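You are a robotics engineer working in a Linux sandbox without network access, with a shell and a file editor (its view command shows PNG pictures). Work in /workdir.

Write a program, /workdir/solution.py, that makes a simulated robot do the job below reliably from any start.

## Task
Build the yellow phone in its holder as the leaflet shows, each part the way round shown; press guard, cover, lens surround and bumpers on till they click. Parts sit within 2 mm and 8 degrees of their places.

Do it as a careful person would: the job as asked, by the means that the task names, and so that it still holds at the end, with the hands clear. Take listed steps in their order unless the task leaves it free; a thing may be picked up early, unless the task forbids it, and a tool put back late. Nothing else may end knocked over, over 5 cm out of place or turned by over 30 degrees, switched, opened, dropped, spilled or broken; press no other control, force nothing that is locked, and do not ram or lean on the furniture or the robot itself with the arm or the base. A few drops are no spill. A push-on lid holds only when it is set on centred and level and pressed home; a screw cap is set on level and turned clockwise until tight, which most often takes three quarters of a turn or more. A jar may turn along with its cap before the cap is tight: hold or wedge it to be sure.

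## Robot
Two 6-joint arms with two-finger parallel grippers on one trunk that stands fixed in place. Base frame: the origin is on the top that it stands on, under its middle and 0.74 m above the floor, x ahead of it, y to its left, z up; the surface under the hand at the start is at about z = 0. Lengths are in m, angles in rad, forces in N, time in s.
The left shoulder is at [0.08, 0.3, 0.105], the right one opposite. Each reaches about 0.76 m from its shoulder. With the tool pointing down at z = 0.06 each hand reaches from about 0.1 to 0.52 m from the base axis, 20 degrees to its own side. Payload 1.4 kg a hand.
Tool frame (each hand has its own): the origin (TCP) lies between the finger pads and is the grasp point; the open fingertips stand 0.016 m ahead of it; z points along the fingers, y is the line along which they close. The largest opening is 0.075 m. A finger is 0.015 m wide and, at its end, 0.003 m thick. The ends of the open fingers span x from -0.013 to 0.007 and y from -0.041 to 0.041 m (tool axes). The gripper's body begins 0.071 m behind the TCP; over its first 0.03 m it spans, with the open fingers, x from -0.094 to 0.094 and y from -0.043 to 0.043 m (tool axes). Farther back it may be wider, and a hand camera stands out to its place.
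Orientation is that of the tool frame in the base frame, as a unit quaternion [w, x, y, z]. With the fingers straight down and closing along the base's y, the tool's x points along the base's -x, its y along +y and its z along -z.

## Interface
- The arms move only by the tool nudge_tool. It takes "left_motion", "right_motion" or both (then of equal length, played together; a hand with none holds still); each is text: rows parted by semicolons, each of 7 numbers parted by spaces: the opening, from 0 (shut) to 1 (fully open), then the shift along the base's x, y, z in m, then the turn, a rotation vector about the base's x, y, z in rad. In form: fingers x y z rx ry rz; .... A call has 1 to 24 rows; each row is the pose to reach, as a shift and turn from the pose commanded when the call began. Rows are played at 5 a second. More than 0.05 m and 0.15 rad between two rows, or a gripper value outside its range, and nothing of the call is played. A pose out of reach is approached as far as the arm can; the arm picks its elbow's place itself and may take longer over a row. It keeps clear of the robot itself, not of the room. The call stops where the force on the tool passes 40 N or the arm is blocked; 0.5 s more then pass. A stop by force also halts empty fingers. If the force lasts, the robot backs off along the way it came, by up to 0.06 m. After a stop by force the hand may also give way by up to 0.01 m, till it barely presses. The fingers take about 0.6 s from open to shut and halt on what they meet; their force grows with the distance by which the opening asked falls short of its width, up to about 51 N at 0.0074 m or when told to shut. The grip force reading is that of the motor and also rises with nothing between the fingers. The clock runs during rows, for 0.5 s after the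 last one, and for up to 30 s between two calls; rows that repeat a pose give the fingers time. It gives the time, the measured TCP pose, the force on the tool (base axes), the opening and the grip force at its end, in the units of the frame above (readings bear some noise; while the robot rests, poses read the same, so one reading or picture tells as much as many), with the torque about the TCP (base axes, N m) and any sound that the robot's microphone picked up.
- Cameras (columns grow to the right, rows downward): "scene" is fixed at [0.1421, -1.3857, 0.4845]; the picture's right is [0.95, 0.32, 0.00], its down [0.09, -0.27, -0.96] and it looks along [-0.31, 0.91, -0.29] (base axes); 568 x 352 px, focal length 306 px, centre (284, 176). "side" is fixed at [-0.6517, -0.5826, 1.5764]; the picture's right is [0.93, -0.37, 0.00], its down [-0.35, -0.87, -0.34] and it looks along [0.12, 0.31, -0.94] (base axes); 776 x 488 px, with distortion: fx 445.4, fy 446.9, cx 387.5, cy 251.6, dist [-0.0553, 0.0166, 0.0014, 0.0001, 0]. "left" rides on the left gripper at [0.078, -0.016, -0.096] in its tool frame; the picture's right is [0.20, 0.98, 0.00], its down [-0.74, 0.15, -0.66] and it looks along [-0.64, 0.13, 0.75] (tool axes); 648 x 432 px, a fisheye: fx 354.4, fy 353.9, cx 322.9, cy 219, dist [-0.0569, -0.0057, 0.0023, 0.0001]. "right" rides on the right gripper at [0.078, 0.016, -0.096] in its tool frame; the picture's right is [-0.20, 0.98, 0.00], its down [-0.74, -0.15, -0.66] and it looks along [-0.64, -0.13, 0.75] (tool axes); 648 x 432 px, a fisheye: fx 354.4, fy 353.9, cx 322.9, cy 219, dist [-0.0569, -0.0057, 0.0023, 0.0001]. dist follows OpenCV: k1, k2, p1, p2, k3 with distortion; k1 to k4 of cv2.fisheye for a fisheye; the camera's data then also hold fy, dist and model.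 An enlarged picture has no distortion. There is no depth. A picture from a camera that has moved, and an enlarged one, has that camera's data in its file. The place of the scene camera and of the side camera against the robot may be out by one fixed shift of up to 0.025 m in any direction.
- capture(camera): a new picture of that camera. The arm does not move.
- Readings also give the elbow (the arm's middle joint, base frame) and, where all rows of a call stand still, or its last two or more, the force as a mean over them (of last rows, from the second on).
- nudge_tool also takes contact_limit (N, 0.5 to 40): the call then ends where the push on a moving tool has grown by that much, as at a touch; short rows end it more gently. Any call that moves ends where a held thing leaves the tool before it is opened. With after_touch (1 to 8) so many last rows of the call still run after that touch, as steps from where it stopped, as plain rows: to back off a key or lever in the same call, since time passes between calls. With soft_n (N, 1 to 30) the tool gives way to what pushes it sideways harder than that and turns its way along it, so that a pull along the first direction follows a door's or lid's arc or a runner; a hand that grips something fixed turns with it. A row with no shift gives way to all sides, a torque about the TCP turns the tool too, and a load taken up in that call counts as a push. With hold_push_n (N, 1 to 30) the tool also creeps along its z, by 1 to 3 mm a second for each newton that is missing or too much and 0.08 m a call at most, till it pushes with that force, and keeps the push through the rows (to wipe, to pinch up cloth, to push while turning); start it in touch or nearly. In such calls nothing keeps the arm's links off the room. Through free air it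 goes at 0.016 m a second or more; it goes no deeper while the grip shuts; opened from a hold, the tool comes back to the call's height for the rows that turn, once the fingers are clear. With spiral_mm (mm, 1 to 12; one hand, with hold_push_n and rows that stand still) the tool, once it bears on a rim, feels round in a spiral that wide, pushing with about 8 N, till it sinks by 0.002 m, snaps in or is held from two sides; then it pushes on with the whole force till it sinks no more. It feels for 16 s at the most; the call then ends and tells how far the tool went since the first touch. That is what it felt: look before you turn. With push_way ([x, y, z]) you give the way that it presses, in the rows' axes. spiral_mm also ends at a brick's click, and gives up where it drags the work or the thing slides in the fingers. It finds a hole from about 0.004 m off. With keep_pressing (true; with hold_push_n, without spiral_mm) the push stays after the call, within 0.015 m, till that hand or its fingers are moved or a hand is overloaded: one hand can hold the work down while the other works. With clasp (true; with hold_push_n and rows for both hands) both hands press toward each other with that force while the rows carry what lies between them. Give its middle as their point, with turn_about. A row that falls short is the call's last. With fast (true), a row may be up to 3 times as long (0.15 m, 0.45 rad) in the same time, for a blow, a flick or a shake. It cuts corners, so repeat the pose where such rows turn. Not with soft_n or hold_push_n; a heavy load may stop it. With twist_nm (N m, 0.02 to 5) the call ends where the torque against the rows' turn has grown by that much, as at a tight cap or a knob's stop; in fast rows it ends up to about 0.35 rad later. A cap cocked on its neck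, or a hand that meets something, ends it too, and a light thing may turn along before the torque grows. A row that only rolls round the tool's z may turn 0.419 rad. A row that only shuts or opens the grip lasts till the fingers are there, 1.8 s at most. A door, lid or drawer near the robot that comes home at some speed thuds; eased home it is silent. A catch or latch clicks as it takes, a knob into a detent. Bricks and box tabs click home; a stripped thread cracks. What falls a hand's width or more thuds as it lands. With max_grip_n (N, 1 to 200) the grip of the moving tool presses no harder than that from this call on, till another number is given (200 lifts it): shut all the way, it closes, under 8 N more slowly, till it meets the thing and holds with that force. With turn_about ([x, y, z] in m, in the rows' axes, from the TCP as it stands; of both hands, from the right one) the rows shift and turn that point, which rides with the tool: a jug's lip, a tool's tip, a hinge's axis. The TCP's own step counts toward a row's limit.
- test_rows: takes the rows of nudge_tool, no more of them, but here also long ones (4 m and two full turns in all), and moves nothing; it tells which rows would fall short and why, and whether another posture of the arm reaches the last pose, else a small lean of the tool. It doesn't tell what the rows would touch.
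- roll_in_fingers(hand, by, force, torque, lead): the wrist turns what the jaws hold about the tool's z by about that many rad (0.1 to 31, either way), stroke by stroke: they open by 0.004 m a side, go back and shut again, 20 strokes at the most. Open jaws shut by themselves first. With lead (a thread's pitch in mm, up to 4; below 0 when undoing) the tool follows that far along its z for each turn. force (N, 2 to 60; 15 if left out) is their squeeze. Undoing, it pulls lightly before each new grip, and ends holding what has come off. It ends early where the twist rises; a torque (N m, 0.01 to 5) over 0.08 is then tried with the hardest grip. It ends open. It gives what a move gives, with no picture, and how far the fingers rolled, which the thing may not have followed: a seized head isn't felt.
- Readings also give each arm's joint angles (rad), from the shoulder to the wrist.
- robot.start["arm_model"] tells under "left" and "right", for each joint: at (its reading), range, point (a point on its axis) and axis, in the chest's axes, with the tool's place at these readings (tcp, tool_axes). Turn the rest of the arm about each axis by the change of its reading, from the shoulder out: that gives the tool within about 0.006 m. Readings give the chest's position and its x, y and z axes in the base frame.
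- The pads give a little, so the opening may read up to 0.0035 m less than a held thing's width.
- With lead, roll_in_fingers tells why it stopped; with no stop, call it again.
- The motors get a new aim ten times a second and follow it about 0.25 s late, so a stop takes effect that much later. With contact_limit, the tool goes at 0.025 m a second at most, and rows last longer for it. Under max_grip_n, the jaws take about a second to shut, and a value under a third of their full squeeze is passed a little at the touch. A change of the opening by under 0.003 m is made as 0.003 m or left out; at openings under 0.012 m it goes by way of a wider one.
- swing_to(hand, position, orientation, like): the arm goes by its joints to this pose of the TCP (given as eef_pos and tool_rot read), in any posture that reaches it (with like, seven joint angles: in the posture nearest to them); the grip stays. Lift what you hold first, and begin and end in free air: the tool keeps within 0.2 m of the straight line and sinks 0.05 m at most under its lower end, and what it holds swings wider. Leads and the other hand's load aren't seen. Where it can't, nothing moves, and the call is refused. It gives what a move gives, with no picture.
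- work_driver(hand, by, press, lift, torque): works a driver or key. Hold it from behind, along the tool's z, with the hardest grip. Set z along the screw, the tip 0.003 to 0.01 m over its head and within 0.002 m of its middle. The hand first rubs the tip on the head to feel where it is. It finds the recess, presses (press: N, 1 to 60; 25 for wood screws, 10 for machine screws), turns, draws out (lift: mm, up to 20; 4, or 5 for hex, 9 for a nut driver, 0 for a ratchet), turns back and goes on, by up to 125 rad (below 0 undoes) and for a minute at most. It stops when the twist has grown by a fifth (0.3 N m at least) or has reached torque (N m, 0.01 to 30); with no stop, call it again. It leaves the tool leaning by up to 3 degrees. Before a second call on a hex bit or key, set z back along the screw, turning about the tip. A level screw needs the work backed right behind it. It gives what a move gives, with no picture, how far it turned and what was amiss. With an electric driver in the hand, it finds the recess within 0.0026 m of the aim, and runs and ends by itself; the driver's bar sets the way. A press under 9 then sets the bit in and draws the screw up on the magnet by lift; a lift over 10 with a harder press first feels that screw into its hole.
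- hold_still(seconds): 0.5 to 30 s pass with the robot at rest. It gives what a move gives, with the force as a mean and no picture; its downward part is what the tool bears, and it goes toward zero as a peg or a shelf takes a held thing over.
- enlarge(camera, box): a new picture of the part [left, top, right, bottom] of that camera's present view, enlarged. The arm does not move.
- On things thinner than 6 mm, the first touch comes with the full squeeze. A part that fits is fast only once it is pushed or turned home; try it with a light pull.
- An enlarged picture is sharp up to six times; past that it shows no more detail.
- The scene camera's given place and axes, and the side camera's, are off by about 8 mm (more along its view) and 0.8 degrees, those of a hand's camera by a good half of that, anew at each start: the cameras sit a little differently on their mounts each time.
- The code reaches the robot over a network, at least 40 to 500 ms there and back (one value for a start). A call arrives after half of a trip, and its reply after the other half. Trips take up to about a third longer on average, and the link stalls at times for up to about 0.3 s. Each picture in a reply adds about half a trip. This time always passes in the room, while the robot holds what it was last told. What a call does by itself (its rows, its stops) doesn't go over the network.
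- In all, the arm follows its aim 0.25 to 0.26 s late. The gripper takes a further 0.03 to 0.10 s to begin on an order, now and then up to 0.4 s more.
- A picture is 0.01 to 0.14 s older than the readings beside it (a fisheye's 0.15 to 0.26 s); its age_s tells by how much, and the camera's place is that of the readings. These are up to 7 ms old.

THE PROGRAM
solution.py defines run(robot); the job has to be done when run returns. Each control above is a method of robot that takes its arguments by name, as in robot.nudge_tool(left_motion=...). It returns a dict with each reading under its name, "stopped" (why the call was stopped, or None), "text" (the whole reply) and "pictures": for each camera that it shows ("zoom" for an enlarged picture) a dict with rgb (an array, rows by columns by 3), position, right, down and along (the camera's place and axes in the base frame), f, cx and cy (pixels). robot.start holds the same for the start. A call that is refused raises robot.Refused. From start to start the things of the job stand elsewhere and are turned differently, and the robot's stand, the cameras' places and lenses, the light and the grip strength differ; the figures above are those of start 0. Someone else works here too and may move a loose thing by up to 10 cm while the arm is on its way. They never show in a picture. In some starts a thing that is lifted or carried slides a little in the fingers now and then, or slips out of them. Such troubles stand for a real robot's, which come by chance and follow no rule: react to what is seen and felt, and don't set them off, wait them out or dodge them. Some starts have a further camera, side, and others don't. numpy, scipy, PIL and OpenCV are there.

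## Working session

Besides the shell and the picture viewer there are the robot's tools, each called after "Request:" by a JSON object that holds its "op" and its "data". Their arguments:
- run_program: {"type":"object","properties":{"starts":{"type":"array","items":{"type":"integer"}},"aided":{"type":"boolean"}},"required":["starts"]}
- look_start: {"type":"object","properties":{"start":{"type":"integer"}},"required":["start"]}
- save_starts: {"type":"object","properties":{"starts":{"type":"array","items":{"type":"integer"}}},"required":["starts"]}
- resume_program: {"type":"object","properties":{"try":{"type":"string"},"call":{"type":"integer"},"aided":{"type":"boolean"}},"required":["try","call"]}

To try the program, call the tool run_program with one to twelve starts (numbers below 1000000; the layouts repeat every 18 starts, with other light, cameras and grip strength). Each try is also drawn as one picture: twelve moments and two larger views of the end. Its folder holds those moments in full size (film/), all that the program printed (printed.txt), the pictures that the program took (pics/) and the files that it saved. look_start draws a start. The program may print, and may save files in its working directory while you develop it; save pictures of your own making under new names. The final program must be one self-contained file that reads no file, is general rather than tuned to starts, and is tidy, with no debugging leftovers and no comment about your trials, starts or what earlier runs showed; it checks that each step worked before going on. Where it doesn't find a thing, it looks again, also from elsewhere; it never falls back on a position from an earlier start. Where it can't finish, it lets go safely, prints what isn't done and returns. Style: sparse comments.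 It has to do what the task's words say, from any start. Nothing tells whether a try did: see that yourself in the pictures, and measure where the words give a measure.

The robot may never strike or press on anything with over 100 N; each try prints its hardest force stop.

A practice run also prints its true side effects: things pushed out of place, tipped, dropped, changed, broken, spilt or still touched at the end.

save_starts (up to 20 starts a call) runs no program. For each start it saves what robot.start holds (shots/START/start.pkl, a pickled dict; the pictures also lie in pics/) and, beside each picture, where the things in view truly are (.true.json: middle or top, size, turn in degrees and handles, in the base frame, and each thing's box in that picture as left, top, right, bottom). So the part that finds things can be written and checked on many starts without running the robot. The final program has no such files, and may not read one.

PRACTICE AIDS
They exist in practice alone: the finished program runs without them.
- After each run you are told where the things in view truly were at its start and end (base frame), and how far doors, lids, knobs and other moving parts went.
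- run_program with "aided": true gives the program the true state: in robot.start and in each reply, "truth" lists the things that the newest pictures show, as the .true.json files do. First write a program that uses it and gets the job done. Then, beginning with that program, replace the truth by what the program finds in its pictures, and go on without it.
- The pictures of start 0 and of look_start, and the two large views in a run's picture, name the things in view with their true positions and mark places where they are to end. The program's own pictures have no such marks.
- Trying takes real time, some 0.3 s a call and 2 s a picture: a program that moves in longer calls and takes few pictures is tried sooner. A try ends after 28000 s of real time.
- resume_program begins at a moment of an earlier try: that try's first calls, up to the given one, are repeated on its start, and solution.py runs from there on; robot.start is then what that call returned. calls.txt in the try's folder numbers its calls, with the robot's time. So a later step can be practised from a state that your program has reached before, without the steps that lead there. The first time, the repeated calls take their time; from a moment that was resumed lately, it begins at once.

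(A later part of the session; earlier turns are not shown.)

View /workdir/pics/a.jpg

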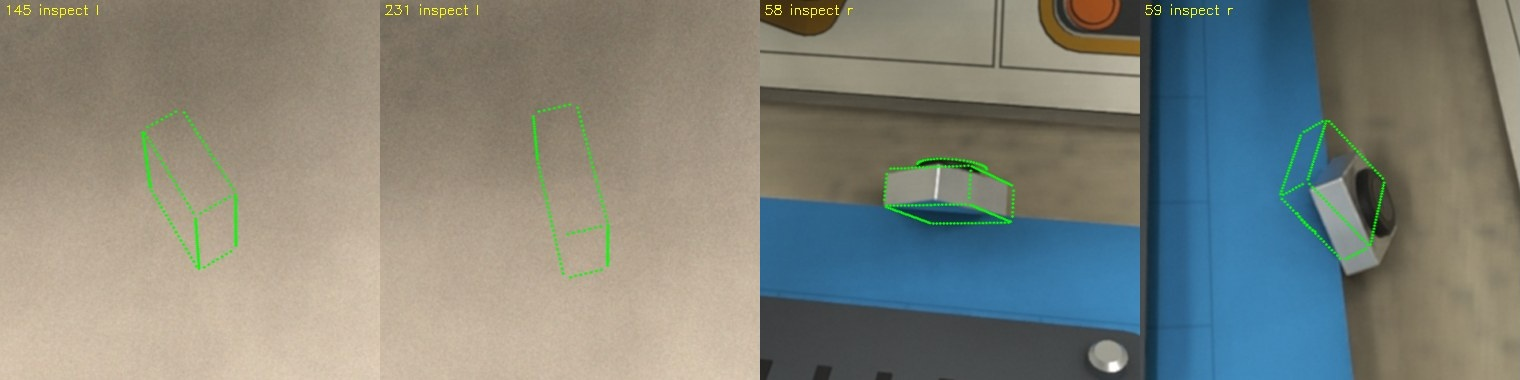

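```bash
cd /workdir && ls && ls src dev && wc -l src/* && cat build.sh && cat src/a_geometry* src/b_shapes*
```

```text
__pycache__
build.sh
dev
lib.py
pics
runs
shots
solution.py
src
start0
truth_all.txt
dev:
base0.py
colours.pkl
common.py
crop.py
draw.py
e1.py
e10.py
e11.py
e12.py
e2.py
e3.py
e4.py
e5.py
e6.py
e7.py
e8.py
e9.py
ed.py
fitfinger.py
fitframe.py
fitparts.py
h.py
late.py
lsheet.py
off.py
p.py
rect.py
s.sh
sheet.py
t1.py
t10.py
t11.py
t12.py
t13.py
t14.py
t15.py
t16.py
t17.py
t2.py
t3.py
t4.py
t5.py
t6.py
t7.py
t8.py
t9.py
u1.py
u2.py
u3.py
u4.py
u5.py
u6.py
v.py
vis0.py

src:
a_geometry.py
b_shapes.py
c_view.py
d_rig.py
e_arm.py
f_locate.py
g_parts.py
h_bench.py
i_sight.py
j_plan.py
k_work.py
  106 src/a_geometry.py
  142 src/b_shapes.py
  117 src/c_view.py
  102 src/d_rig.py
  291 src/e_arm.py
   71 src/f_locate.py
   80 src/g_parts.py
  137 src/h_bench.py
  303 src/i_sight.py
  215 src/j_plan.py
  420 src/k_work.py
 1984 total
#!/bin/bash
# ./build.sh                -> final solution.py (lines tagged #DBG removed)
# ./build.sh dev/common.py  -> solution.py with tracing
cd /workdir; cat src/*.py | grep -v '#DBG' > lib.py
if [ $# -eq 0 ]; then cp lib.py solution.py; else cat src/*.py "$@" > solution.py; fi
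python3 -m py_compile solution.py && wc -l solution.py
"""Builds the yellow phone. Lengths are in mm and poses are 4 x 4 matrices.

Work axes: the origin lies on the table under the phone's middle, y points to its camera end.
Tool axes: the robot's, with the origin moved to the very end of the fingers.
"""
from functools import partial

import cv2
import numpy as np
from scipy.optimize import least_squares
from scipy.spatial import ConvexHull
from scipy.spatial.transform import Rotation

X, Y, Z = np.eye(3)
DOWN = np.diag([-1.0, 1.0, -1.0])
DEG = np.pi / 180


class Trouble(Exception):
    """A step did not work out."""


class Slipped(Trouble):
    """What was held has left the fingers."""


def turn(v):
    """Rotation matrices of rotation vectors."""
    v = np.asarray(v, float)
    angle = np.linalg.norm(v, axis=-1)[..., None, None] + 1e-12
    k = np.cross(np.eye(3), v[..., None, :]) / angle
    return np.eye(3) + np.sin(angle) * k + (1 - np.cos(angle)) * k @ k


def rotvec(R):
    return Rotation.from_matrix(R).as_rotvec()


def pose(p=(0, 0, 0), R=np.eye(3)):
    p, R = np.asarray(p, float), np.asarray(R, float)
    T = np.zeros(np.broadcast_shapes(p.shape[:-1], R.shape[:-2]) + (4, 4))
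    T[..., :3, :3], T[..., :3, 3], T[..., 3, 3] = R, p, 1
    return T


inv = np.linalg.inv


def apply(T, points):
    return np.asarray(points, float) @ T[:3, :3].T + T[:3, 3]


def shifted(T, shift=(0, 0, 0), spin=(0, 0, 0)):
    """T shifted, and turned about its own origin, in the outer axes."""
    return pose(T[..., :3, 3] + shift, turn(spin) @ T[..., :3, :3])


def gap(A, B):
    """The shift and the turn that lead from B to A."""
    return np.concatenate([A[..., :3, 3] - B[..., :3, 3],
                           rotvec(A[..., :3, :3] @ np.swapaxes(B[..., :3, :3], -1, -2))], -1)


def norm(v):
    return np.linalg.norm(v, axis=-1)


def unit(v):
    return v / (norm(v)[..., None] + 1e-12)


def tilt_of(T):
    return np.arccos(np.clip(T[2, 2], -1, 1))


def solid(points):
    """The planes of the points' convex hull."""
    return np.unique(ConvexHull(points).equations.round(5), axis=0)


def box(x0, x1, y0, y1, z0, z1):
    return np.array([[-1, 0, 0, x0], [1, 0, 0, -x1], [0, -1, 0, y0], [0, 1, 0, -y1],
                     [0, 0, -1, z0], [0, 0, 1, -z1]], float)


def placed(solids, T):
    return [s @ inv(T) for s in solids]


def clearance(points, solids):
    """How far the points lie outside the solids; below 0 inside."""
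    out = np.full(points.shape[:-1], 99.0)
    for s in solids:
        out = np.minimum(out, (points @ s[:, :3].T + s[:, 3]).max(-1))
    return out


def hidden(points, eye, solids, skin=0.0):
    """Which points have one of the solids between them and the eye."""
    out = np.zeros(len(points), bool)
    ray = unit(eye - points)
    for s in solids:
        speed = ray @ s[:, :3].T + 1e-9
        t = -(points @ s[:, :3].T + s[:, 3] + skin) / speed
        out |= np.maximum(np.where(speed < 0, t, 0).max(1), 0) < np.where(speed > 0, t, 1e9).min(1)
    return out


class Block:
    """An upright block with rounded corners; a flat one is a mark on the block under it."""

    def __init__(self, size, z, colour, at=(0, 0), corner=0.0, bevel=0.0, hollow=False):
        self.half, self.z, self.at = np.array(size, float) / 2, z, np.array(at, float)
        self.corner, self.bevel = max(corner, bevel), bevel
        self.colour, self.hollow = colour, hollow

    def outline(self, step):
        """Points round the block, with their outward normals and the length each stands for."""
        rows = []
        core = self.half - self.corner
        for k in range(4):
            out = turn(Z * k * np.pi / 2)[:2, 0]
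            along = np.array([-out[1], out[0]])
            depth, reach = abs(out) @ self.half, abs(along) @ core
            n = int(np.ceil(2 * reach / step - 1e-6))
            for t in (np.arange(n) + 0.5) / max(n, 1) * 2 - 1:
                rows.append([*(out * depth + along * reach * t), *out, 2 * reach / n])
            n = int(np.ceil(self.corner * np.pi / 2 / min(step, 2.0))) if self.corner > 0.8 else 0
            for a in (k + (np.arange(n) + 0.5) / max(n, 1)) * np.pi / 2:
                d = np.array([np.cos(a), np.sin(a)])
                rows.append([*((out + along) * core + d * self.corner), *d, self.corner * np.pi / 2 / n])
        rows = np.array(rows)
        flat = np.zeros((len(rows), 1))
        return np.hstack([rows[:, :2] + self.at, flat]), np.hstack([rows[:, 2:4], flat]), rows[:, 4]

    def planes(self):
        a = np.arange(0, 360, 22.5 if self.corner > 2 else 45 if self.corner > 0.8 else 90) * DEG
        n = np.c_[np.cos(a), np.sin(a)]
        reach = abs(n) @ (self.half - self.corner) + self.corner + n @ self.at
        return np.vstack([np.c_[n, 0 * a, -reach], [0, 0, -1, self.z[0]], [0, 0, 1, -self.z[1]]])

    def hull(self):
        if self.corner > 0.8:
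            ring = self.outline(2 * self.half.max())[0]
        else:
            ring = np.array([(*(self.at + self.half * (i, j)), 0) for i in (1, -1) for j in (1, -1)])
        return np.vstack([ring + Z * z for z in self.z])

    def covers(self, points):
        q = np.maximum(abs(points[:, :2] - self.at) - self.half + self.corner, 0)
        return norm(q) <= self.corner + 1e-6


class Shape:
    """Edges, coloured surface points and solids of a thing made of blocks."""

    def __init__(self, blocks, step=1.0, patch=1.2, walls=None):
        self.blocks = blocks
        self.solids = walls or [b.planes() for b in blocks if b.z[1] > b.z[0] and not b.hollow]
        self.skin = 0.12 + 0.3 * max(b.bevel for b in blocks)
        self.edges = np.vstack([e for i in range(len(blocks)) for e in self.block_edges(i, step)])
        self.faces = np.vstack([f for i in range(len(blocks)) for f in self.block_faces(i, patch)])

    def block_edges(self, i, step):
        """Rows of: point, the normals of both faces, radius, kind, block."""
        b = self.blocks[i]
        P, N, _ = b.outline(step)
        N = -N if b.hollow else N
        up = np.tile(Z, (len(P), 1))

        def rows(points, n1, n2, radius, kind):
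            return np.c_[points, n1, n2, np.tile([radius, kind, i], (len(points), 1))]

        if b.z[0] == b.z[1]:
            yield rows(P + Z * b.z[1], up, N, 0, FOOT)
            return
        yield rows(P - N * b.bevel + Z * (b.z[1] - b.bevel), up, N, b.bevel, RIDGE)
        if i == 0:
            yield rows(P - N * b.bevel + Z * (b.z[0] + b.bevel), -up, N, b.bevel, RIDGE)
        else:
            yield rows(P + Z * b.z[0], N, up, 0, FOOT)
        heights = np.arange(b.z[0] + 1, b.z[1] - 0.7, step)[:, None]
        if len(heights) and not b.hollow:
            for sx, sy in ((1, 1), (1, -1), (-1, 1), (-1, -1)):
                axis = np.r_[b.at + (b.half - b.corner) * (sx, sy), 0] + heights * Z
                yield rows(axis, 0 * axis + sx * X, 0 * axis + sy * Y, b.corner, RIDGE)

    def block_faces(self, i, step):
        """Rows of: point, normal, area, colour."""
        b = self.blocks[i]
        if b.colour is None:
            yield np.zeros((0, 8))
            return

        def rows(points, normal, area):
            return np.c_[points, normal + 0 * points, area + 0 * points[:, 0], np.full(len(points), b.colour)]

        n = np.ceil(2 * b.half / step).astype(int)
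        grid = (np.mgrid[:n[0], :n[1]].reshape(2, -1).T + 0.5) / n * 2 * b.half - b.half + b.at
        grid = np.c_[grid, np.zeros(len(grid))]
        grid = grid[b.covers(grid)]
        top = grid
        for later in self.blocks[i + 1:]:
            if later.hollow:
                grid = grid[~later.covers(grid)]
            if later.z[1] >= b.z[1] >= later.z[0]:
                top = top[~later.covers(top)]
        yield rows(top + Z * b.z[1], Z, np.prod(2 * b.half / n))
        if i == 0:
            yield rows(grid + Z * b.z[0], -Z, np.prod(2 * b.half / n))
        height = b.z[1] - b.z[0]
        P, N, length = b.outline(step)
        for k in range(levels := int(np.ceil(height / step))):
            yield rows(P + Z * (b.z[0] + height * (k + 0.5) / levels), N, length * height / levels)

    def visible_edges(self, T, eye, others=()):
        """Points, tangents, a direction out of the thing, whether on its silhouette, and rows."""
        eye_here = apply(inv(T), eye)
        E = self.edges
        P, n1, n2, radius = E[:, :3], E[:, 3:6], E[:, 6:9], E[:, 9:10]
        ray = unit(eye_here - P)
        f1, f2 = (ray * n1).sum(1), (ray * n2).sum(1)
        tangent = np.cross(n1, n2)
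        ridge = E[:, 10] == RIDGE
        rim = ridge & (f1 * f2 < 0)
        crease = ridge & (np.minimum(f1, f2) > 0.12) & (radius[:, 0] < 0.9)
        out = unit(np.cross(tangent, ray))
        out *= np.sign((out * np.where(rim[:, None], n1 + n2, n2 - n1 * ridge[:, None])).sum(1))[:, None]
        out[~ridge] *= np.sign((out * (n2 * (n1[:, 2:] > 0.5) + n1 * (n1[:, 2:] < 0.5))).sum(1))[~ridge, None]
        P = P + radius * np.where(rim[:, None], out, unit(n1 + n2))
        rows = np.flatnonzero(rim | crease | (~ridge & (f1 > 0.1)))
        rows = rows[~hidden(P[rows], eye_here, self.solids, self.skin)]
        rows = rows[~hidden(apply(T, P[rows]), eye, others)]
        R = T[:3, :3].T
        return apply(T, P[rows]), tangent[rows] @ R, out[rows] @ R, rim[rows], rows

    def visible_faces(self, T, eye, others=()):
        """Points, the area that each shows, its colour and how far it faces up."""
        eye_here = apply(inv(T), eye)
        F = self.faces
        facing = (unit(eye_here - F[:, :3]) * F[:, 3:6]).sum(1)
        rows = np.flatnonzero(facing > 0.05)
        rows = rows[~hidden(F[rows, :3], eye_here, self.solids, 0.12)]
        rows = rows[~hidden(apply(T, F[rows, :3]), eye, others)]
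        return apply(T, F[rows, :3]), F[rows, 6] * facing[rows], F[rows, 7].astype(int), F[rows, 3:6] @ T[2, :3]


RIDGE, FOOT = 0, 1
```

```bash
cd /workdir && cat src/c_view* src/d_rig* src/e_arm*
```

```text
class View:
    """A picture with its camera's pose in the work axes."""

    def __init__(self, picture, T):
        self.rgb, self.T = picture.get('rgb'), T
        self.f = np.array([picture['f'], picture.get('fy', picture['f'])])
        self.centre = np.array([picture['cx'], picture['cy']]) - 0.5
        self.dist = picture.get('dist')
        self.blurred = {}

    @property
    def eye(self):
        return self.T[:3, 3]

    def project(self, points):
        v = (points - self.eye) @ self.T[:3, :3]
        if self.dist is None:
            return v[..., :2] / np.maximum(v[..., 2:], 1e-3) * self.f + self.centre
        r = norm(v[..., :2]) + 1e-9
        a = np.arctan2(r, v[..., 2])
        a = a * np.polyval([*self.dist[::-1], 1], np.minimum(a * a, 2))
        return v[..., :2] * (a / r)[..., None] * self.f + self.centre

    def inside(self, uv, margin=2):
        return ((uv >= margin) & (uv < np.array(self.rgb.shape[1::-1]) - 1 - margin)).all(-1)

    def sees(self, points):
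        return self.inside(self.project(points)) & (unit(points - self.eye) @ self.T[:3, 2] > 0.62)

    def pixels_per_mm(self, point):
        across = unit(np.cross(point - self.eye, self.T[:3, 1]))
        return norm(self.project(point + across) - self.project(point))

    def smooth(self, sigma):
        sigma = max(round(2 * sigma) / 2, 0.7)
        if sigma not in self.blurred:
            self.blurred[sigma] = cv2.GaussianBlur(self.rgb.astype(np.float32), (0, 0), sigma)
        return self.blurred[sigma]

    def from_above(self, middle, size, mm):
        """The picture laid on a level plane; gives colours, the cells' points and which are seen."""
        axes = [np.arange(-s / 2, s / 2 + 1e-6, mm) for s in size]
        points = np.stack(np.meshgrid(*axes, [0], indexing='ij'), -1)[:, :, 0] + middle
        image = self.smooth(0.4 * mm * self.pixels_per_mm(np.asarray(middle, float)))
        return sample(image, self.project(points)), points, self.sees(points)


def sample(image, uv):
    """Interpolated image values at a table of pixel positions."""
    return cv2.remap(image, np.ascontiguousarray(uv, np.float32), None, cv2.INTER_LINEAR,
                     borderMode=cv2.BORDER_REPLICATE)


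def yellowness(rgb):
    return (rgb[..., 0] + rgb[..., 1]) / 2 - rgb[..., 2] - 2 * np.maximum(0, rgb[..., 0] - 1.6 * rgb[..., 1])


def find_edges(view, points, tangents, outward, reach, contrast, grain=0.0):
    """For each model point the best step in the picture across its edge, within reach (mm)."""
    uv = view.project(points)
    along = unit(view.project(points + 0.1 * tangents) - uv)
    normal = along[:, ::-1] * (1, -1)
    normal *= np.sign(((view.project(points + 0.1 * outward) - uv) * normal).sum(1))[:, None]
    scale = view.pixels_per_mm(points.mean(0))
    span = max(reach * scale, 1.5)
    step = max(0.5, span / 12, grain * scale)
    s = np.arange(-round(span / step) - 4, round(span / step) + 5) * step
    line = uv[:, None] + normal[:, None] * s[:, None]
    image = view.smooth(1.3 * step)
    stride = along[:, None] * max(1.2, (0.2 + 3 * grain) * scale)
    profile = sum(sample(image, line + k * stride) for k in (-1, 0, 1)) / 3
    strength = contrast(profile[:, :-6], profile[:, 3:-3], profile[:, 6:])
    s = s[3:-3]
    peak = np.zeros_like(strength)
    inner = strength[:, 1:-1]
    peak[:, 1:-1] = np.maximum(inner, 0) * ((inner >= strength[:, 2:]) & (inner >= strength[:, :-2]))
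    best = np.clip((np.sqrt(peak) * (1 - 0.5 * (s / s[-1]) ** 2)).argmax(1), 1, len(s) - 2)
    i = np.arange(len(uv))
    a, b, c = strength[i, best - 1], strength[i, best], strength[i, best + 1]
    offset = s[best] + step * np.clip(0.5 * (a - c) / np.minimum(a - 2 * b + c, -1e-3), -0.5, 0.5)
    seen = view.inside(line[:, 0]) & view.inside(line[:, -1])
    return uv + normal * offset[:, None], normal, peak[i, best] * seen, seen, scale


class Fit:
    """A pose refined on picture edges, with its information matrix and the share of edges met."""

    def __init__(self, view, edges, T, doubt, reaches, prior=None, grain=0.0):
        prior = T if prior is None else prior
        stiffness = np.diag(np.asarray(doubt, float) ** -2) if np.ndim(doubt) == 1 else inv(doubt)
        self.T, self.support, self.count, self.information = T, 0.0, 0, np.zeros((6, 6))
        for reach in reaches:
            points, tangents, outward, trust, contrast = edges(self.T)
            if len(points) < 8:
                break
            found, normal, strength, seen, scale = find_edges(view, points, tangents, outward, reach, contrast, grain)
            body = apply(inv(self.T), points)
            weight = trust * np.clip((strength - 5) / 20, 0, 1)
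            sigma = max(reach / 4, 0.35 / scale, 0.05)
            for _ in range(4):
                points = apply(self.T, body)
                uv = view.project(points)
                miss = ((found - uv) * normal).sum(1) / scale
                slope = np.stack([((view.project(points + 0.01 * e) - uv) * normal).sum(1)
                                  for e in np.eye(3)], 1) / (0.01 * scale)
                J = np.hstack([slope, np.cross(points - self.T[:3, 3], slope)])
                w = weight / (1 + (miss / (1.5 * sigma)) ** 2) ** 2 / (3 * sigma) ** 2
                self.information = J.T * w @ J
                move = np.linalg.solve(self.information + stiffness,
                                       J.T @ (w * miss) + stiffness @ gap(prior, self.T))
                self.T = shifted(self.T, move[:3], move[3:])
            met = (strength > 9) & (abs(miss) < max(0.2, 0.8 / scale))
            self.count = int(met.sum())
            self.support = (trust * met).sum() / max((trust * seen).sum(), 1)
        self.covariance = inv(self.information + stiffness)


MAT_TOP, FLOOR, PARTITION, LEDGE, RIM = 9.0, 13.3, 17.2, 21.7, 23.5
MAT = Block((320, 500), (0, MAT_TOP), None, at=(10, 0), corner=10)
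OUTER = Block((66, 140), (MAT_TOP, RIM), None, corner=8.1)
INNER = Block((60.06, 134.72), (LEDGE, RIM), None, corner=5.67)
BAY = Block((56.4, 130.4), (PARTITION, LEDGE), None)
HOLDER = [Block((94, 76), (MAT_TOP, 20), None), Block((46, 168), (MAT_TOP, 20), None)]
WALLS = [box(*sorted((x * s, 33 * s)), -66, 66, 0, z) for s in (1, -1) for x, z in ((28.2, LEDGE), (30, RIM))] + [
    box(-29, 29, *sorted((y * s, 70 * s)), 0, z) for s in (1, -1) for y, z in ((65.2, LEDGE), (67.4, RIM))]
STAND, LEAFLET_FOOT, LEAFLET_LEAN = 16.0, 6.5, 0.72
# A finger's sections: height above its end, front, back and thickness.
FINGER = np.array([(0, 5.6, -5.6, 2.8), (0.85, 5.6, -5.6, 2.82), (21.85, 5.6, -24, 6.75), (76, 26, -42, 30)])
# The hand's profile farther up, from the fingers' backs round to the camera: x, height, reach beside the opening.
PROFILE = np.array([(-33, 32, 11), (-42, 41, 14), (-52, 48, 17), (-62, 54, 20), (-72, 58, 21), (-82, 61, 23),
                    (-96, 65, 25), (-96, 120, 25), (-50, 70, 27), (8, 36, 13), (9, 55, 20), (12, 78, 30),
                    (45, 108, 20), (78, 97, 20), (100, 108, 20)])


def rim_edges(eye, covered):
    """Points of the yellow rim's outline, with their normals."""
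    P, N, _ = OUTER.outline(1.5)
    far = ((eye - P) * N).sum(1) < 0
    Q, M, _ = INNER.outline(1.5)
    wall_shows = (((eye - Q) * M).sum(1) < 0) & (not covered)
    return np.vstack([np.c_[P + Z * RIM, N][far], np.c_[Q + Z * np.where(wall_shows, LEDGE, RIM)[:, None], -M]])


def mat_edges(eye):
    P, N, _ = MAT.outline(5.0)
    near = ((eye - P) * N).sum(1) > 0
    return np.c_[P + Z * (MAT_TOP - 0.8 * near)[:, None], N][abs(N).max(1) > 0.999]


def grid_lines():
    """Points of the lines printed on the mat, with their normals."""
    rows = []
    for across, along, i in ((X, Y, 0), (Y, X, 1)):
        spans = MAT.half - 20
        for line in np.arange(-spans[i], spans[i] + 1, 20):
            for t in np.arange(-spans[1 - i] + 2.5, spans[1 - i], 5):
                rows.append([*(across * line + along * t + (*MAT.at, MAT_TOP)), *across])
    rows = np.array(rows)
    return rows[~Block((100, 170), (0, 0), None).covers(rows)]


GRID = grid_lines()


def rig_contrast(kind):
    """How clearly a picture shows the rim (kind 0), the mat's edge (1) or a grid line (2)."""
    def contrast(inner, middle, outer):
        step = inner - outer
        sides = np.minimum(inner[..., 1], outer[..., 1])
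        on_mat = middle[..., 2] > 1.3 * middle[..., 0]
        line = 900 * (sides - middle[..., 1]) / (sides + 20) * on_mat * (norm(step) < 15)
        return np.choose(kind[:, None], [yellowness(inner) - yellowness(outer), step[..., 2] - step[..., 0], line])
    return contrast


def finger_section(up):
    return [np.interp(up, FINGER[:, 0], column) for column in FINGER.T[1:]]


def finger_edges(opening):
    """The fingers' outline as their own camera sees it, in the tool's axes."""
    rows = []
    for s in (1, -1):
        def corner(rear, outer, up):
            up += FINGER[1, 0]
            front, back, thick = finger_section(up)
            return np.array([back if rear else front - 0.015 * up, s * (opening / 2 + outer * thick), -up])
        for a, b, out, n in ((corner(0, 1, 1.5), corner(0, 1, 17), s * Y, 16),
                             (corner(1, 0, 2), corner(1, 0, 18), -s * Y, 16),
                             (corner(1, 0, 0) + X, corner(0, 0, 0) - X, -s * Y, 10),
                             (corner(0, 0.45, 0), corner(0, 0.8, 0), Z, 5)):
            rows += [np.r_[p, unit(b - a), out] for p in np.linspace(a, b, n)]
    return np.hsplit(np.array(rows), 3)


def finger_hulls(opening, margin):
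    """The corners of the fingers' lower and upper halves, in the tool's axes."""
    corners = [[(x, opening / 2 + y, margin - up) for x in (front + margin, back - margin) for y in (-margin, thick + margin)]
               for up, front, back, thick in FINGER[1:]]
    return [np.array(corners[i] + corners[i + 1]) * (1, side, 1) for i in (0, 1) for side in (1, -1)]


def finger_solids(opening, margin=0.0):
    return [solid(points) for points in finger_hulls(opening, margin)] + [box(-20, 30, -70, 70, -140, -72)]


def hand_points(width, opening, margin):
    """Points round the room that the hand takes while it opens from one width to another."""
    rows = []
    for up in (0, 1, 2, 3.5, 5.5, 8, 12, 17, 24):
        front, back, thick = finger_section(up)
        xs = np.linspace(back - margin, front + margin, 8 if up < 1 else 5)
        ys = np.linspace(width / 2 + 0.3, opening / 2 + thick + margin, 4 if up < 1 else 3)
        rows += [(x, side * y, -up) for x in xs for y in ys for side in (1, -1)
                 if up < 1 or x in xs[[0, -1]] or y == ys[-1]]
    return np.array(rows + [(x, y * (opening / 2 + side + margin), margin - up)
                            for x, up, side in PROFILE for y in np.linspace(-1, 1, 7)])


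TIP = pose(16.85 * Z)
OPEN, CRUISE = 75.0, 42.0


def reading_pose(reply, side):
    w, x, y, z = reply[side + '_tool_rot']
    return pose(np.array(reply[side + '_eef_pos']) * 1000, Rotation.from_quat([x, y, z, w]).as_matrix()) @ TIP


class Chain:
    """The joints of one arm, as read. Works on stacks of postures too."""

    def __init__(self, start, side):
        m = {k: np.array(v) for k, v in start['arm_model'][side].items()}
        self.used = norm(m['axis']) > 0.5
        self.zero, self.limits = m['at'][self.used], m['range'][self.used]
        chest = np.array(start['chest position']) * 1000
        self.points, self.axes = m['point'][self.used] * 1000 + chest, unit(m['axis'][self.used])
        self.tool = pose(m['tcp'] * 1000 + chest, Rotation.from_matrix(m['tool_axes'].T).as_matrix()) @ TIP

    def forward(self, q):
        """The tool's pose and its Jacobian."""
        T = pose(np.zeros(q.shape[:-1] + (3,)))
        axes, points = [], []
        for i, (axis, point) in enumerate(zip(self.axes, self.points)):
            axes.append(T[..., :3, :3] @ axis)
            points.append(T[..., :3, :3] @ point + T[..., :3, 3])
            R = turn(axis * (q[..., i:i + 1] - self.zero[i]))
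            T = T @ pose(point - R @ point, R)
        T = T @ self.tool
        columns = [np.concatenate([np.cross(a, T[..., :3, 3] - p), a], -1) for a, p in zip(axes, points)]
        return T, np.stack(columns, -1)

    def inverse(self, T, q=None):
        """Joint angles for T, and whether they reach it."""
        if q is None:
            q = np.zeros(T.shape[:-2] + (6,)) + self.zero
            wrist = (T @ (inv(self.tool) @ np.r_[self.points[5], 1]))[..., :3] - self.points[0]
            bearing = np.arctan2(wrist[..., 1], wrist[..., 0])
            roll = np.arctan2(-T[..., 0, 1], T[..., 1, 1]) - bearing
            q[..., 0] = bearing * self.axes[0, 2]
            q[..., 5] = ((roll + np.pi) % (2 * np.pi) - np.pi) * np.sign(self.axes[5, 2])
        for _ in range(16):
            now, J = self.forward(q)
            scale = np.array([1, 1, 1, 200, 200, 200])
            miss, J = gap(T, now) * scale, J * scale[:, None]
            if abs(miss).max() < 0.005:
                break
            Jt = np.swapaxes(J, -1, -2)
            step = np.linalg.solve(Jt @ J + 4 * np.eye(6), Jt @ miss[..., None])[..., 0]
            q = q + step * np.minimum(1, 0.4 / (abs(step).max(-1, keepdims=True) + 1e-9))
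        return q, abs(miss).max(-1) < 0.1

    def margin(self, q):
        """The angle left to a joint's limit, to the stretched elbow or to the robot's own body."""
        T = self.forward(q)[0]
        hand = np.array([(0, 0, 0), (0, 0, -62), (94, 0, -105), (-94, 0, -105)]) @ np.swapaxes(T[..., :3, :3], -1, -2)
        hand += T[..., None, :3, 3]
        own, trunk, other = (norm(hand[..., :2] - self.points[0, :2] * (k * k, k)) for k in (1, 0, -1))
        room = np.minimum(own - (84, 118, 72, 100), np.minimum(trunk - 115, other - (84, 98, 72, 116)))
        room = np.maximum(room, hand[..., 2] - 200).min(-1)
        limits = np.minimum(q - self.limits[:, 0], self.limits[:, 1] - q).min(-1)
        return np.minimum(np.minimum(limits, room / 200), (q[..., 2] - 0.5) / 2)


class Arm:
    """One arm with its camera. Poses are true ones, in the work axes."""

    # Joint offsets, sag of the three pitch joints, the camera's turn on its mount, the base's shift.
    DOUBT = np.r_[8 * DEG, [3 * DEG] * 5, [4 * DEG / 1000] * 3, [0.4 * DEG] * 3, 40, 40, 2]

    def __init__(self, robot, side, relief):
        self.robot, self.side, self.relief = robot, side, relief
        self.chain = Chain(robot.start, side)
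        self.lens = {k: v for k, v in robot.start['pictures'][side].items() if k != 'rgb'}
        self.lens_pose = inv(reading_pose(robot.start, side)) @ self.picture_pose(self.lens)
        self.base = pose()
        self.errors = np.zeros(len(self.DOUBT))
        self.sightings, self.barred = [], []
        self.balance = [np.array([0.455, 1, 1.43])]
        self.local = np.zeros(6)
        self.grip, self.load = OPEN, None
        self.parked = self.clicked = self.height_known = False
        self.note(robot.start)
        self.aim = self.read

    @staticmethod
    def picture_pose(p):
        return pose(p['position'] * 1000, Rotation.from_matrix(np.c_[p['right'], p['down'], p['along']]).as_matrix())

    def note(self, reply):
        self.reply = reply
        joints = np.array(reply[self.side + '_joint angles'])[self.chain.used]
        self.read = reading_pose(reply, self.side)
        # The joints give the orientation more finely than the rounded quaternion.
        self.read[:3, :3] = self.chain.forward(joints)[0][:3, :3]
        self.q = self.chain.inverse(self.read, joints)[0]
        self.opening = reply[self.side + '_opening'] * 1000
        self.force = np.array(reply[self.side + '_ft_force'])
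        self.clicked |= any('heard' in line and ('snap' in line or 'click' in line) for line in reply['text'].split('\n'))

    def bend(self, q, errors):
        bend = np.zeros(q.shape) + errors[:6]
        bend[..., 1:4] += errors[6:9] * self.chain.forward(q)[1][..., 2, 1:4]
        return bend

    def true_pose(self, q, errors):
        return self.base @ pose(errors[12:]) @ self.chain.forward(q + self.bend(q, errors))[0]

    def mount(self, errors):
        return pose(R=turn(errors[9:12])) @ self.lens_pose

    @property
    def tool(self):
        return shifted(self.true_pose(self.q, self.errors), self.local[:3], self.local[3:])

    @property
    def camera(self):
        return self.tool @ self.mount(self.errors)

    def joints_for(self, T):
        """The readings at which the tool truly is at T, and their margin to the limits."""
        T = inv(self.base @ pose(self.errors[12:])) @ shifted(T, -self.local[:3], -self.local[3:])
        true, reached = self.chain.inverse(T)
        q = true - self.bend(true - self.bend(true, self.errors), self.errors)
        return q, np.where(reached, self.chain.margin(q), -9)

    def ease(self, T):
        """The margin at poses; there is none near a pose that the robot would not take."""
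        margin = self.joints_for(T)[1]
        for bar in self.barred:
            margin[(norm(T[:, :2, 3] - bar[:2, 3]) < 25) & ((T * bar)[:, :3, :3].sum((1, 2)) > 2.85)] = -9
        return margin

    def bar(self, T):
        self.barred.append(T)
        raise Trouble(f'the {self.side} hand did not get to {T[:3, 3].round()}')

    def calibrate(self):
        """Fits the arm's errors to the camera poses that were seen."""
        q, seen, weights = (np.array(column) for column in zip(*self.sightings))

        def misses(errors):
            tools = self.true_pose(q, errors)
            miss = weights @ gap(seen @ inv(self.mount(errors)), tools)[..., None]
            return np.r_[miss.ravel(), errors / self.DOUBT]

        self.errors = least_squares(misses, self.errors, x_scale=self.DOUBT, loss='soft_l1', f_scale=2.5).x

    def play(self, path, grip=None, **options):
        """Plays read poses as rows, and keeps track of what is commanded."""
        grips = np.broadcast_to(self.grip if grip is None else grip, len(path))
        steps = gap(np.array(path) @ inv(TIP), self.aim @ inv(TIP)) / [1000, 1000, 1000, 1, 1, 1]
        rows = ';'.join(' '.join(f'{v:.5f}' for v in (g / OPEN, *s)) for g, s in zip(grips, steps))
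        self.note(self.robot.nudge_tool(**{self.side + '_motion': rows}, **options))
        whole = not (self.reply['stopped'] or 'out of reach' in self.reply['text'])
        self.aim, self.grip, self.parked = path[-1] if whole else self.read, grips[-1], False
        if self.load and self.opening < self.load.least:
            self.load = None
            raise Slipped('it slipped out of the fingers', self.tool[:3, 3])
        return whole

    def reading_for(self, T):
        q, margin = self.joints_for(T)
        if margin < -0.1:
            raise Trouble(f'the {self.side} hand cannot reach {T[..., :3, 3].round()}')
        return self.chain.forward(q)[0]

    def line(self, T, grip=None, pace=30.0, rest=0, **options):
        """A short straight move."""
        step = gap(self.reading_for(T), self.aim)
        n = int(np.clip(np.ceil(max(norm(step[:3]) / pace, norm(step[3:]) / 0.12)), 1, 24 - rest))
        path = [shifted(self.aim, *(step * k / n).reshape(2, 3)) for k in range(1, n + 1)]
        return self.play(path + path[-1:] * rest, grip, **options)

    def travel(self, T, grip=None, rest=1):
        """A move by the joints that sinks no lower than its ends and climbs over what is in the way."""
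        self.local = np.zeros(6)
        outline = np.vstack([hand_points(0, self.opening, 2)] + ([self.load.outline] if self.load else []))
        goal, share = self.reading_for(T), np.linspace(0, 1, 200)
        for _ in range(4):
            q0, q1 = self.chain.inverse(self.aim, self.q)[0], self.chain.inverse(goal)[0]
            q = q0 + (q1 - q0) * share[:, None]
            true = self.true_pose(q, self.errors)
            rise = true[0, 2, 3] + (true[-1, 2, 3] - true[0, 2, 3]) * share - true[:, 2, 3]
            need = self.relief.lift(shifted(true, rise[:, None] * Z), outline, COVER_TOP + 5) + 4
            climb = np.clip((need - 200 * abs(share - share[:, None])).max(1), 0, 400 * np.minimum(share, 1 - share))
            path = shifted(self.chain.forward(q)[0], (rise + climb)[:, None] * Z)
            steps = gap(path[1:] @ inv(TIP), path[:-1] @ inv(TIP))
            length = np.r_[0, np.cumsum(np.maximum(norm(steps[:, :3]) / (30 if self.load else 42), norm(steps[:, 3:]) / 0.12))]
            n = max(int(np.ceil(length[-1])), 1)
            rows = list(path[np.searchsorted(length, length[-1] * np.arange(1, n) / n)]) + [goal] * (1 + rest)
            if self.play(rows[:24], grip) and len(rows) <= 24:
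                return
        self.bar(T)

    def rise(self, height, grip=None, pace=12.0):
        """Draws the hand up, keeping the fingers in their own planes."""
        way = Z - self.tool[:3, 1] * self.tool[2, 1]
        poses = shifted(self.tool, np.linspace(1, 0.1, 10)[:, None] * height * way / way[2])
        self.line(poses[np.argmax(self.joints_for(poses)[1] > -0.02)], grip, pace)

    def circle(self, T, radii, rise=0.7):
        """Goes round T at the given radii."""
        angles = np.arange(len(radii)) * np.pi / 2
        ways = np.c_[np.cos(angles), np.sin(angles), rise * np.cos(angles + 1)] * np.array(radii)[:, None]
        return self.play(list(shifted(self.reading_for(T), ways)))

    def settle(self, T, within=0.45, rise=0.7):
        """Comes to rest at T; dying circles free the joints from their friction.

        A lasting miss is taken for sag and made up for, unless that does not help, as when the hand is caught.
        """
        sag = np.zeros((2, 3))
        for k in range(4):
            self.circle(T, np.linspace(4, 0, 16), rise)
            miss = gap(self.aim, self.read).reshape(2, 3)
            if norm(miss[0]) < within:
                return True
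            if k and norm(miss[0]) > 1.6 and norm(sag[0]) > 1:
                self.aim = shifted(self.aim, *sag)
                return False
            step = miss / (1 + 2.25 / (miss[0] @ miss[0]))
            self.aim, sag = shifted(self.aim, *-step), sag + step
        return True

    def fingers(self, grip, **options):
        return self.play([self.aim] * 2, grip, **options)

    def look(self, point=None, radius=40.0):
        """A picture of the whole view, or an enlarged one of so many mm round a point."""
        if point is None:
            return View(self.robot.capture(camera=self.side)['pictures'][self.side], self.camera)
        whole = View(self.lens, self.camera)
        size = np.array(self.robot.start['pictures'][self.side]['rgb'].shape[1::-1])
        half = np.clip(radius * whole.f[0] / norm(point - whole.eye), 54, 200)
        middle = np.clip(whole.project(np.asarray(point, float)), half, size - half)
        area = [int(v) for v in (*(middle - half), *(middle + half))]
        return View(self.robot.enlarge(camera=self.side, box=area)['pictures']['zoom'], self.camera)

    def hand_solids(self, tool=None, margin=0.5):
        return placed(finger_solids(self.opening, margin), self.tool if tool is None else tool)

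    def hand_hulls(self, tool):
        return [apply(tool, points) for points in finger_hulls(self.opening, 0.3)]

    def find_fingers(self):
        """Sets the camera's place on the hand from a picture of the open fingers."""
        view = self.look(self.tool[:3, 3], 58)
        view.T = self.lens_pose
        points, tangents, outward = finger_edges(OPEN)

        def edges(T):
            return (apply(T, points), tangents @ T[:3, :3].T, outward @ T[:3, :3].T, np.ones(len(points)),
                    lambda inner, _, outer: (outer - inner).mean(-1) * (inner.max(-1) < 150))

        fits = [Fit(view, edges, pose(shift), [4, 4, 4] + [0.45 * DEG] * 3, (6, 4, 2, 1, 0.6, 0.4), pose())
                for shift in (0 * X, 4 * X, -4 * X, 4 * Y, -4 * Y)]
        best = max(fits, key=lambda fit: fit.support)
        if best.support > 0.7:
            self.lens_pose = inv(best.T) @ self.lens_pose
        return best.support > 0.7

    def fit_rig(self, view, doubt, reaches, trust=(1, 0.2, 0), covered=False, others=()):
        """The tool's pose that puts the rim, the mat's edge and its grid where the view shows them."""
        tool, hand = view.T @ inv(self.mount(self.errors)), finger_solids(self.opening, 0.7)

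        def edges(A):
            T = A @ inv(tool)
            eye = apply(inv(T), view.eye)
            sets = rim_edges(eye, covered), mat_edges(eye), GRID
            rows = np.vstack([np.c_[s, np.full(len(s), k)] for k, s in enumerate(sets) if trust[k]])
            points = apply(T, rows[:, :3])
            rows = rows[view.inside(view.project(points)) & (unit(points - view.eye) @ view.T[:3, 2] > 0.65)]
            rows = rows[~hidden(rows[:, :3], eye, placed(hand, inv(T) @ tool) + list(others))]
            normals, kind = rows[:, 3:6] @ T[:3, :3].T, rows[:, 6].astype(int)
            return (apply(T, rows[:, :3]), np.cross(T[:3, 2], normals), normals, np.array(trust)[kind],
                    rig_contrast(kind))

        fit = Fit(view, edges, tool, doubt, reaches, grain=0.2 if trust[2] else 0)
        fit.T = tool @ inv(fit.T) @ tool
        return fit

    def note_sighting(self, fit):
        """Adds a pose that was seen to the calibration."""
        play = np.diag([0.6, 0.6, 0.4, 0.12 * DEG, 0.12 * DEG, 0.12 * DEG]) ** 2
        seen = inv(fit.information + np.diag([1e-4] * 3 + [1] * 3))
        self.sightings.append((self.q, fit.T @ self.mount(self.errors), np.linalg.cholesky(inv(play + seen)).T))
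        self.calibrate()
```

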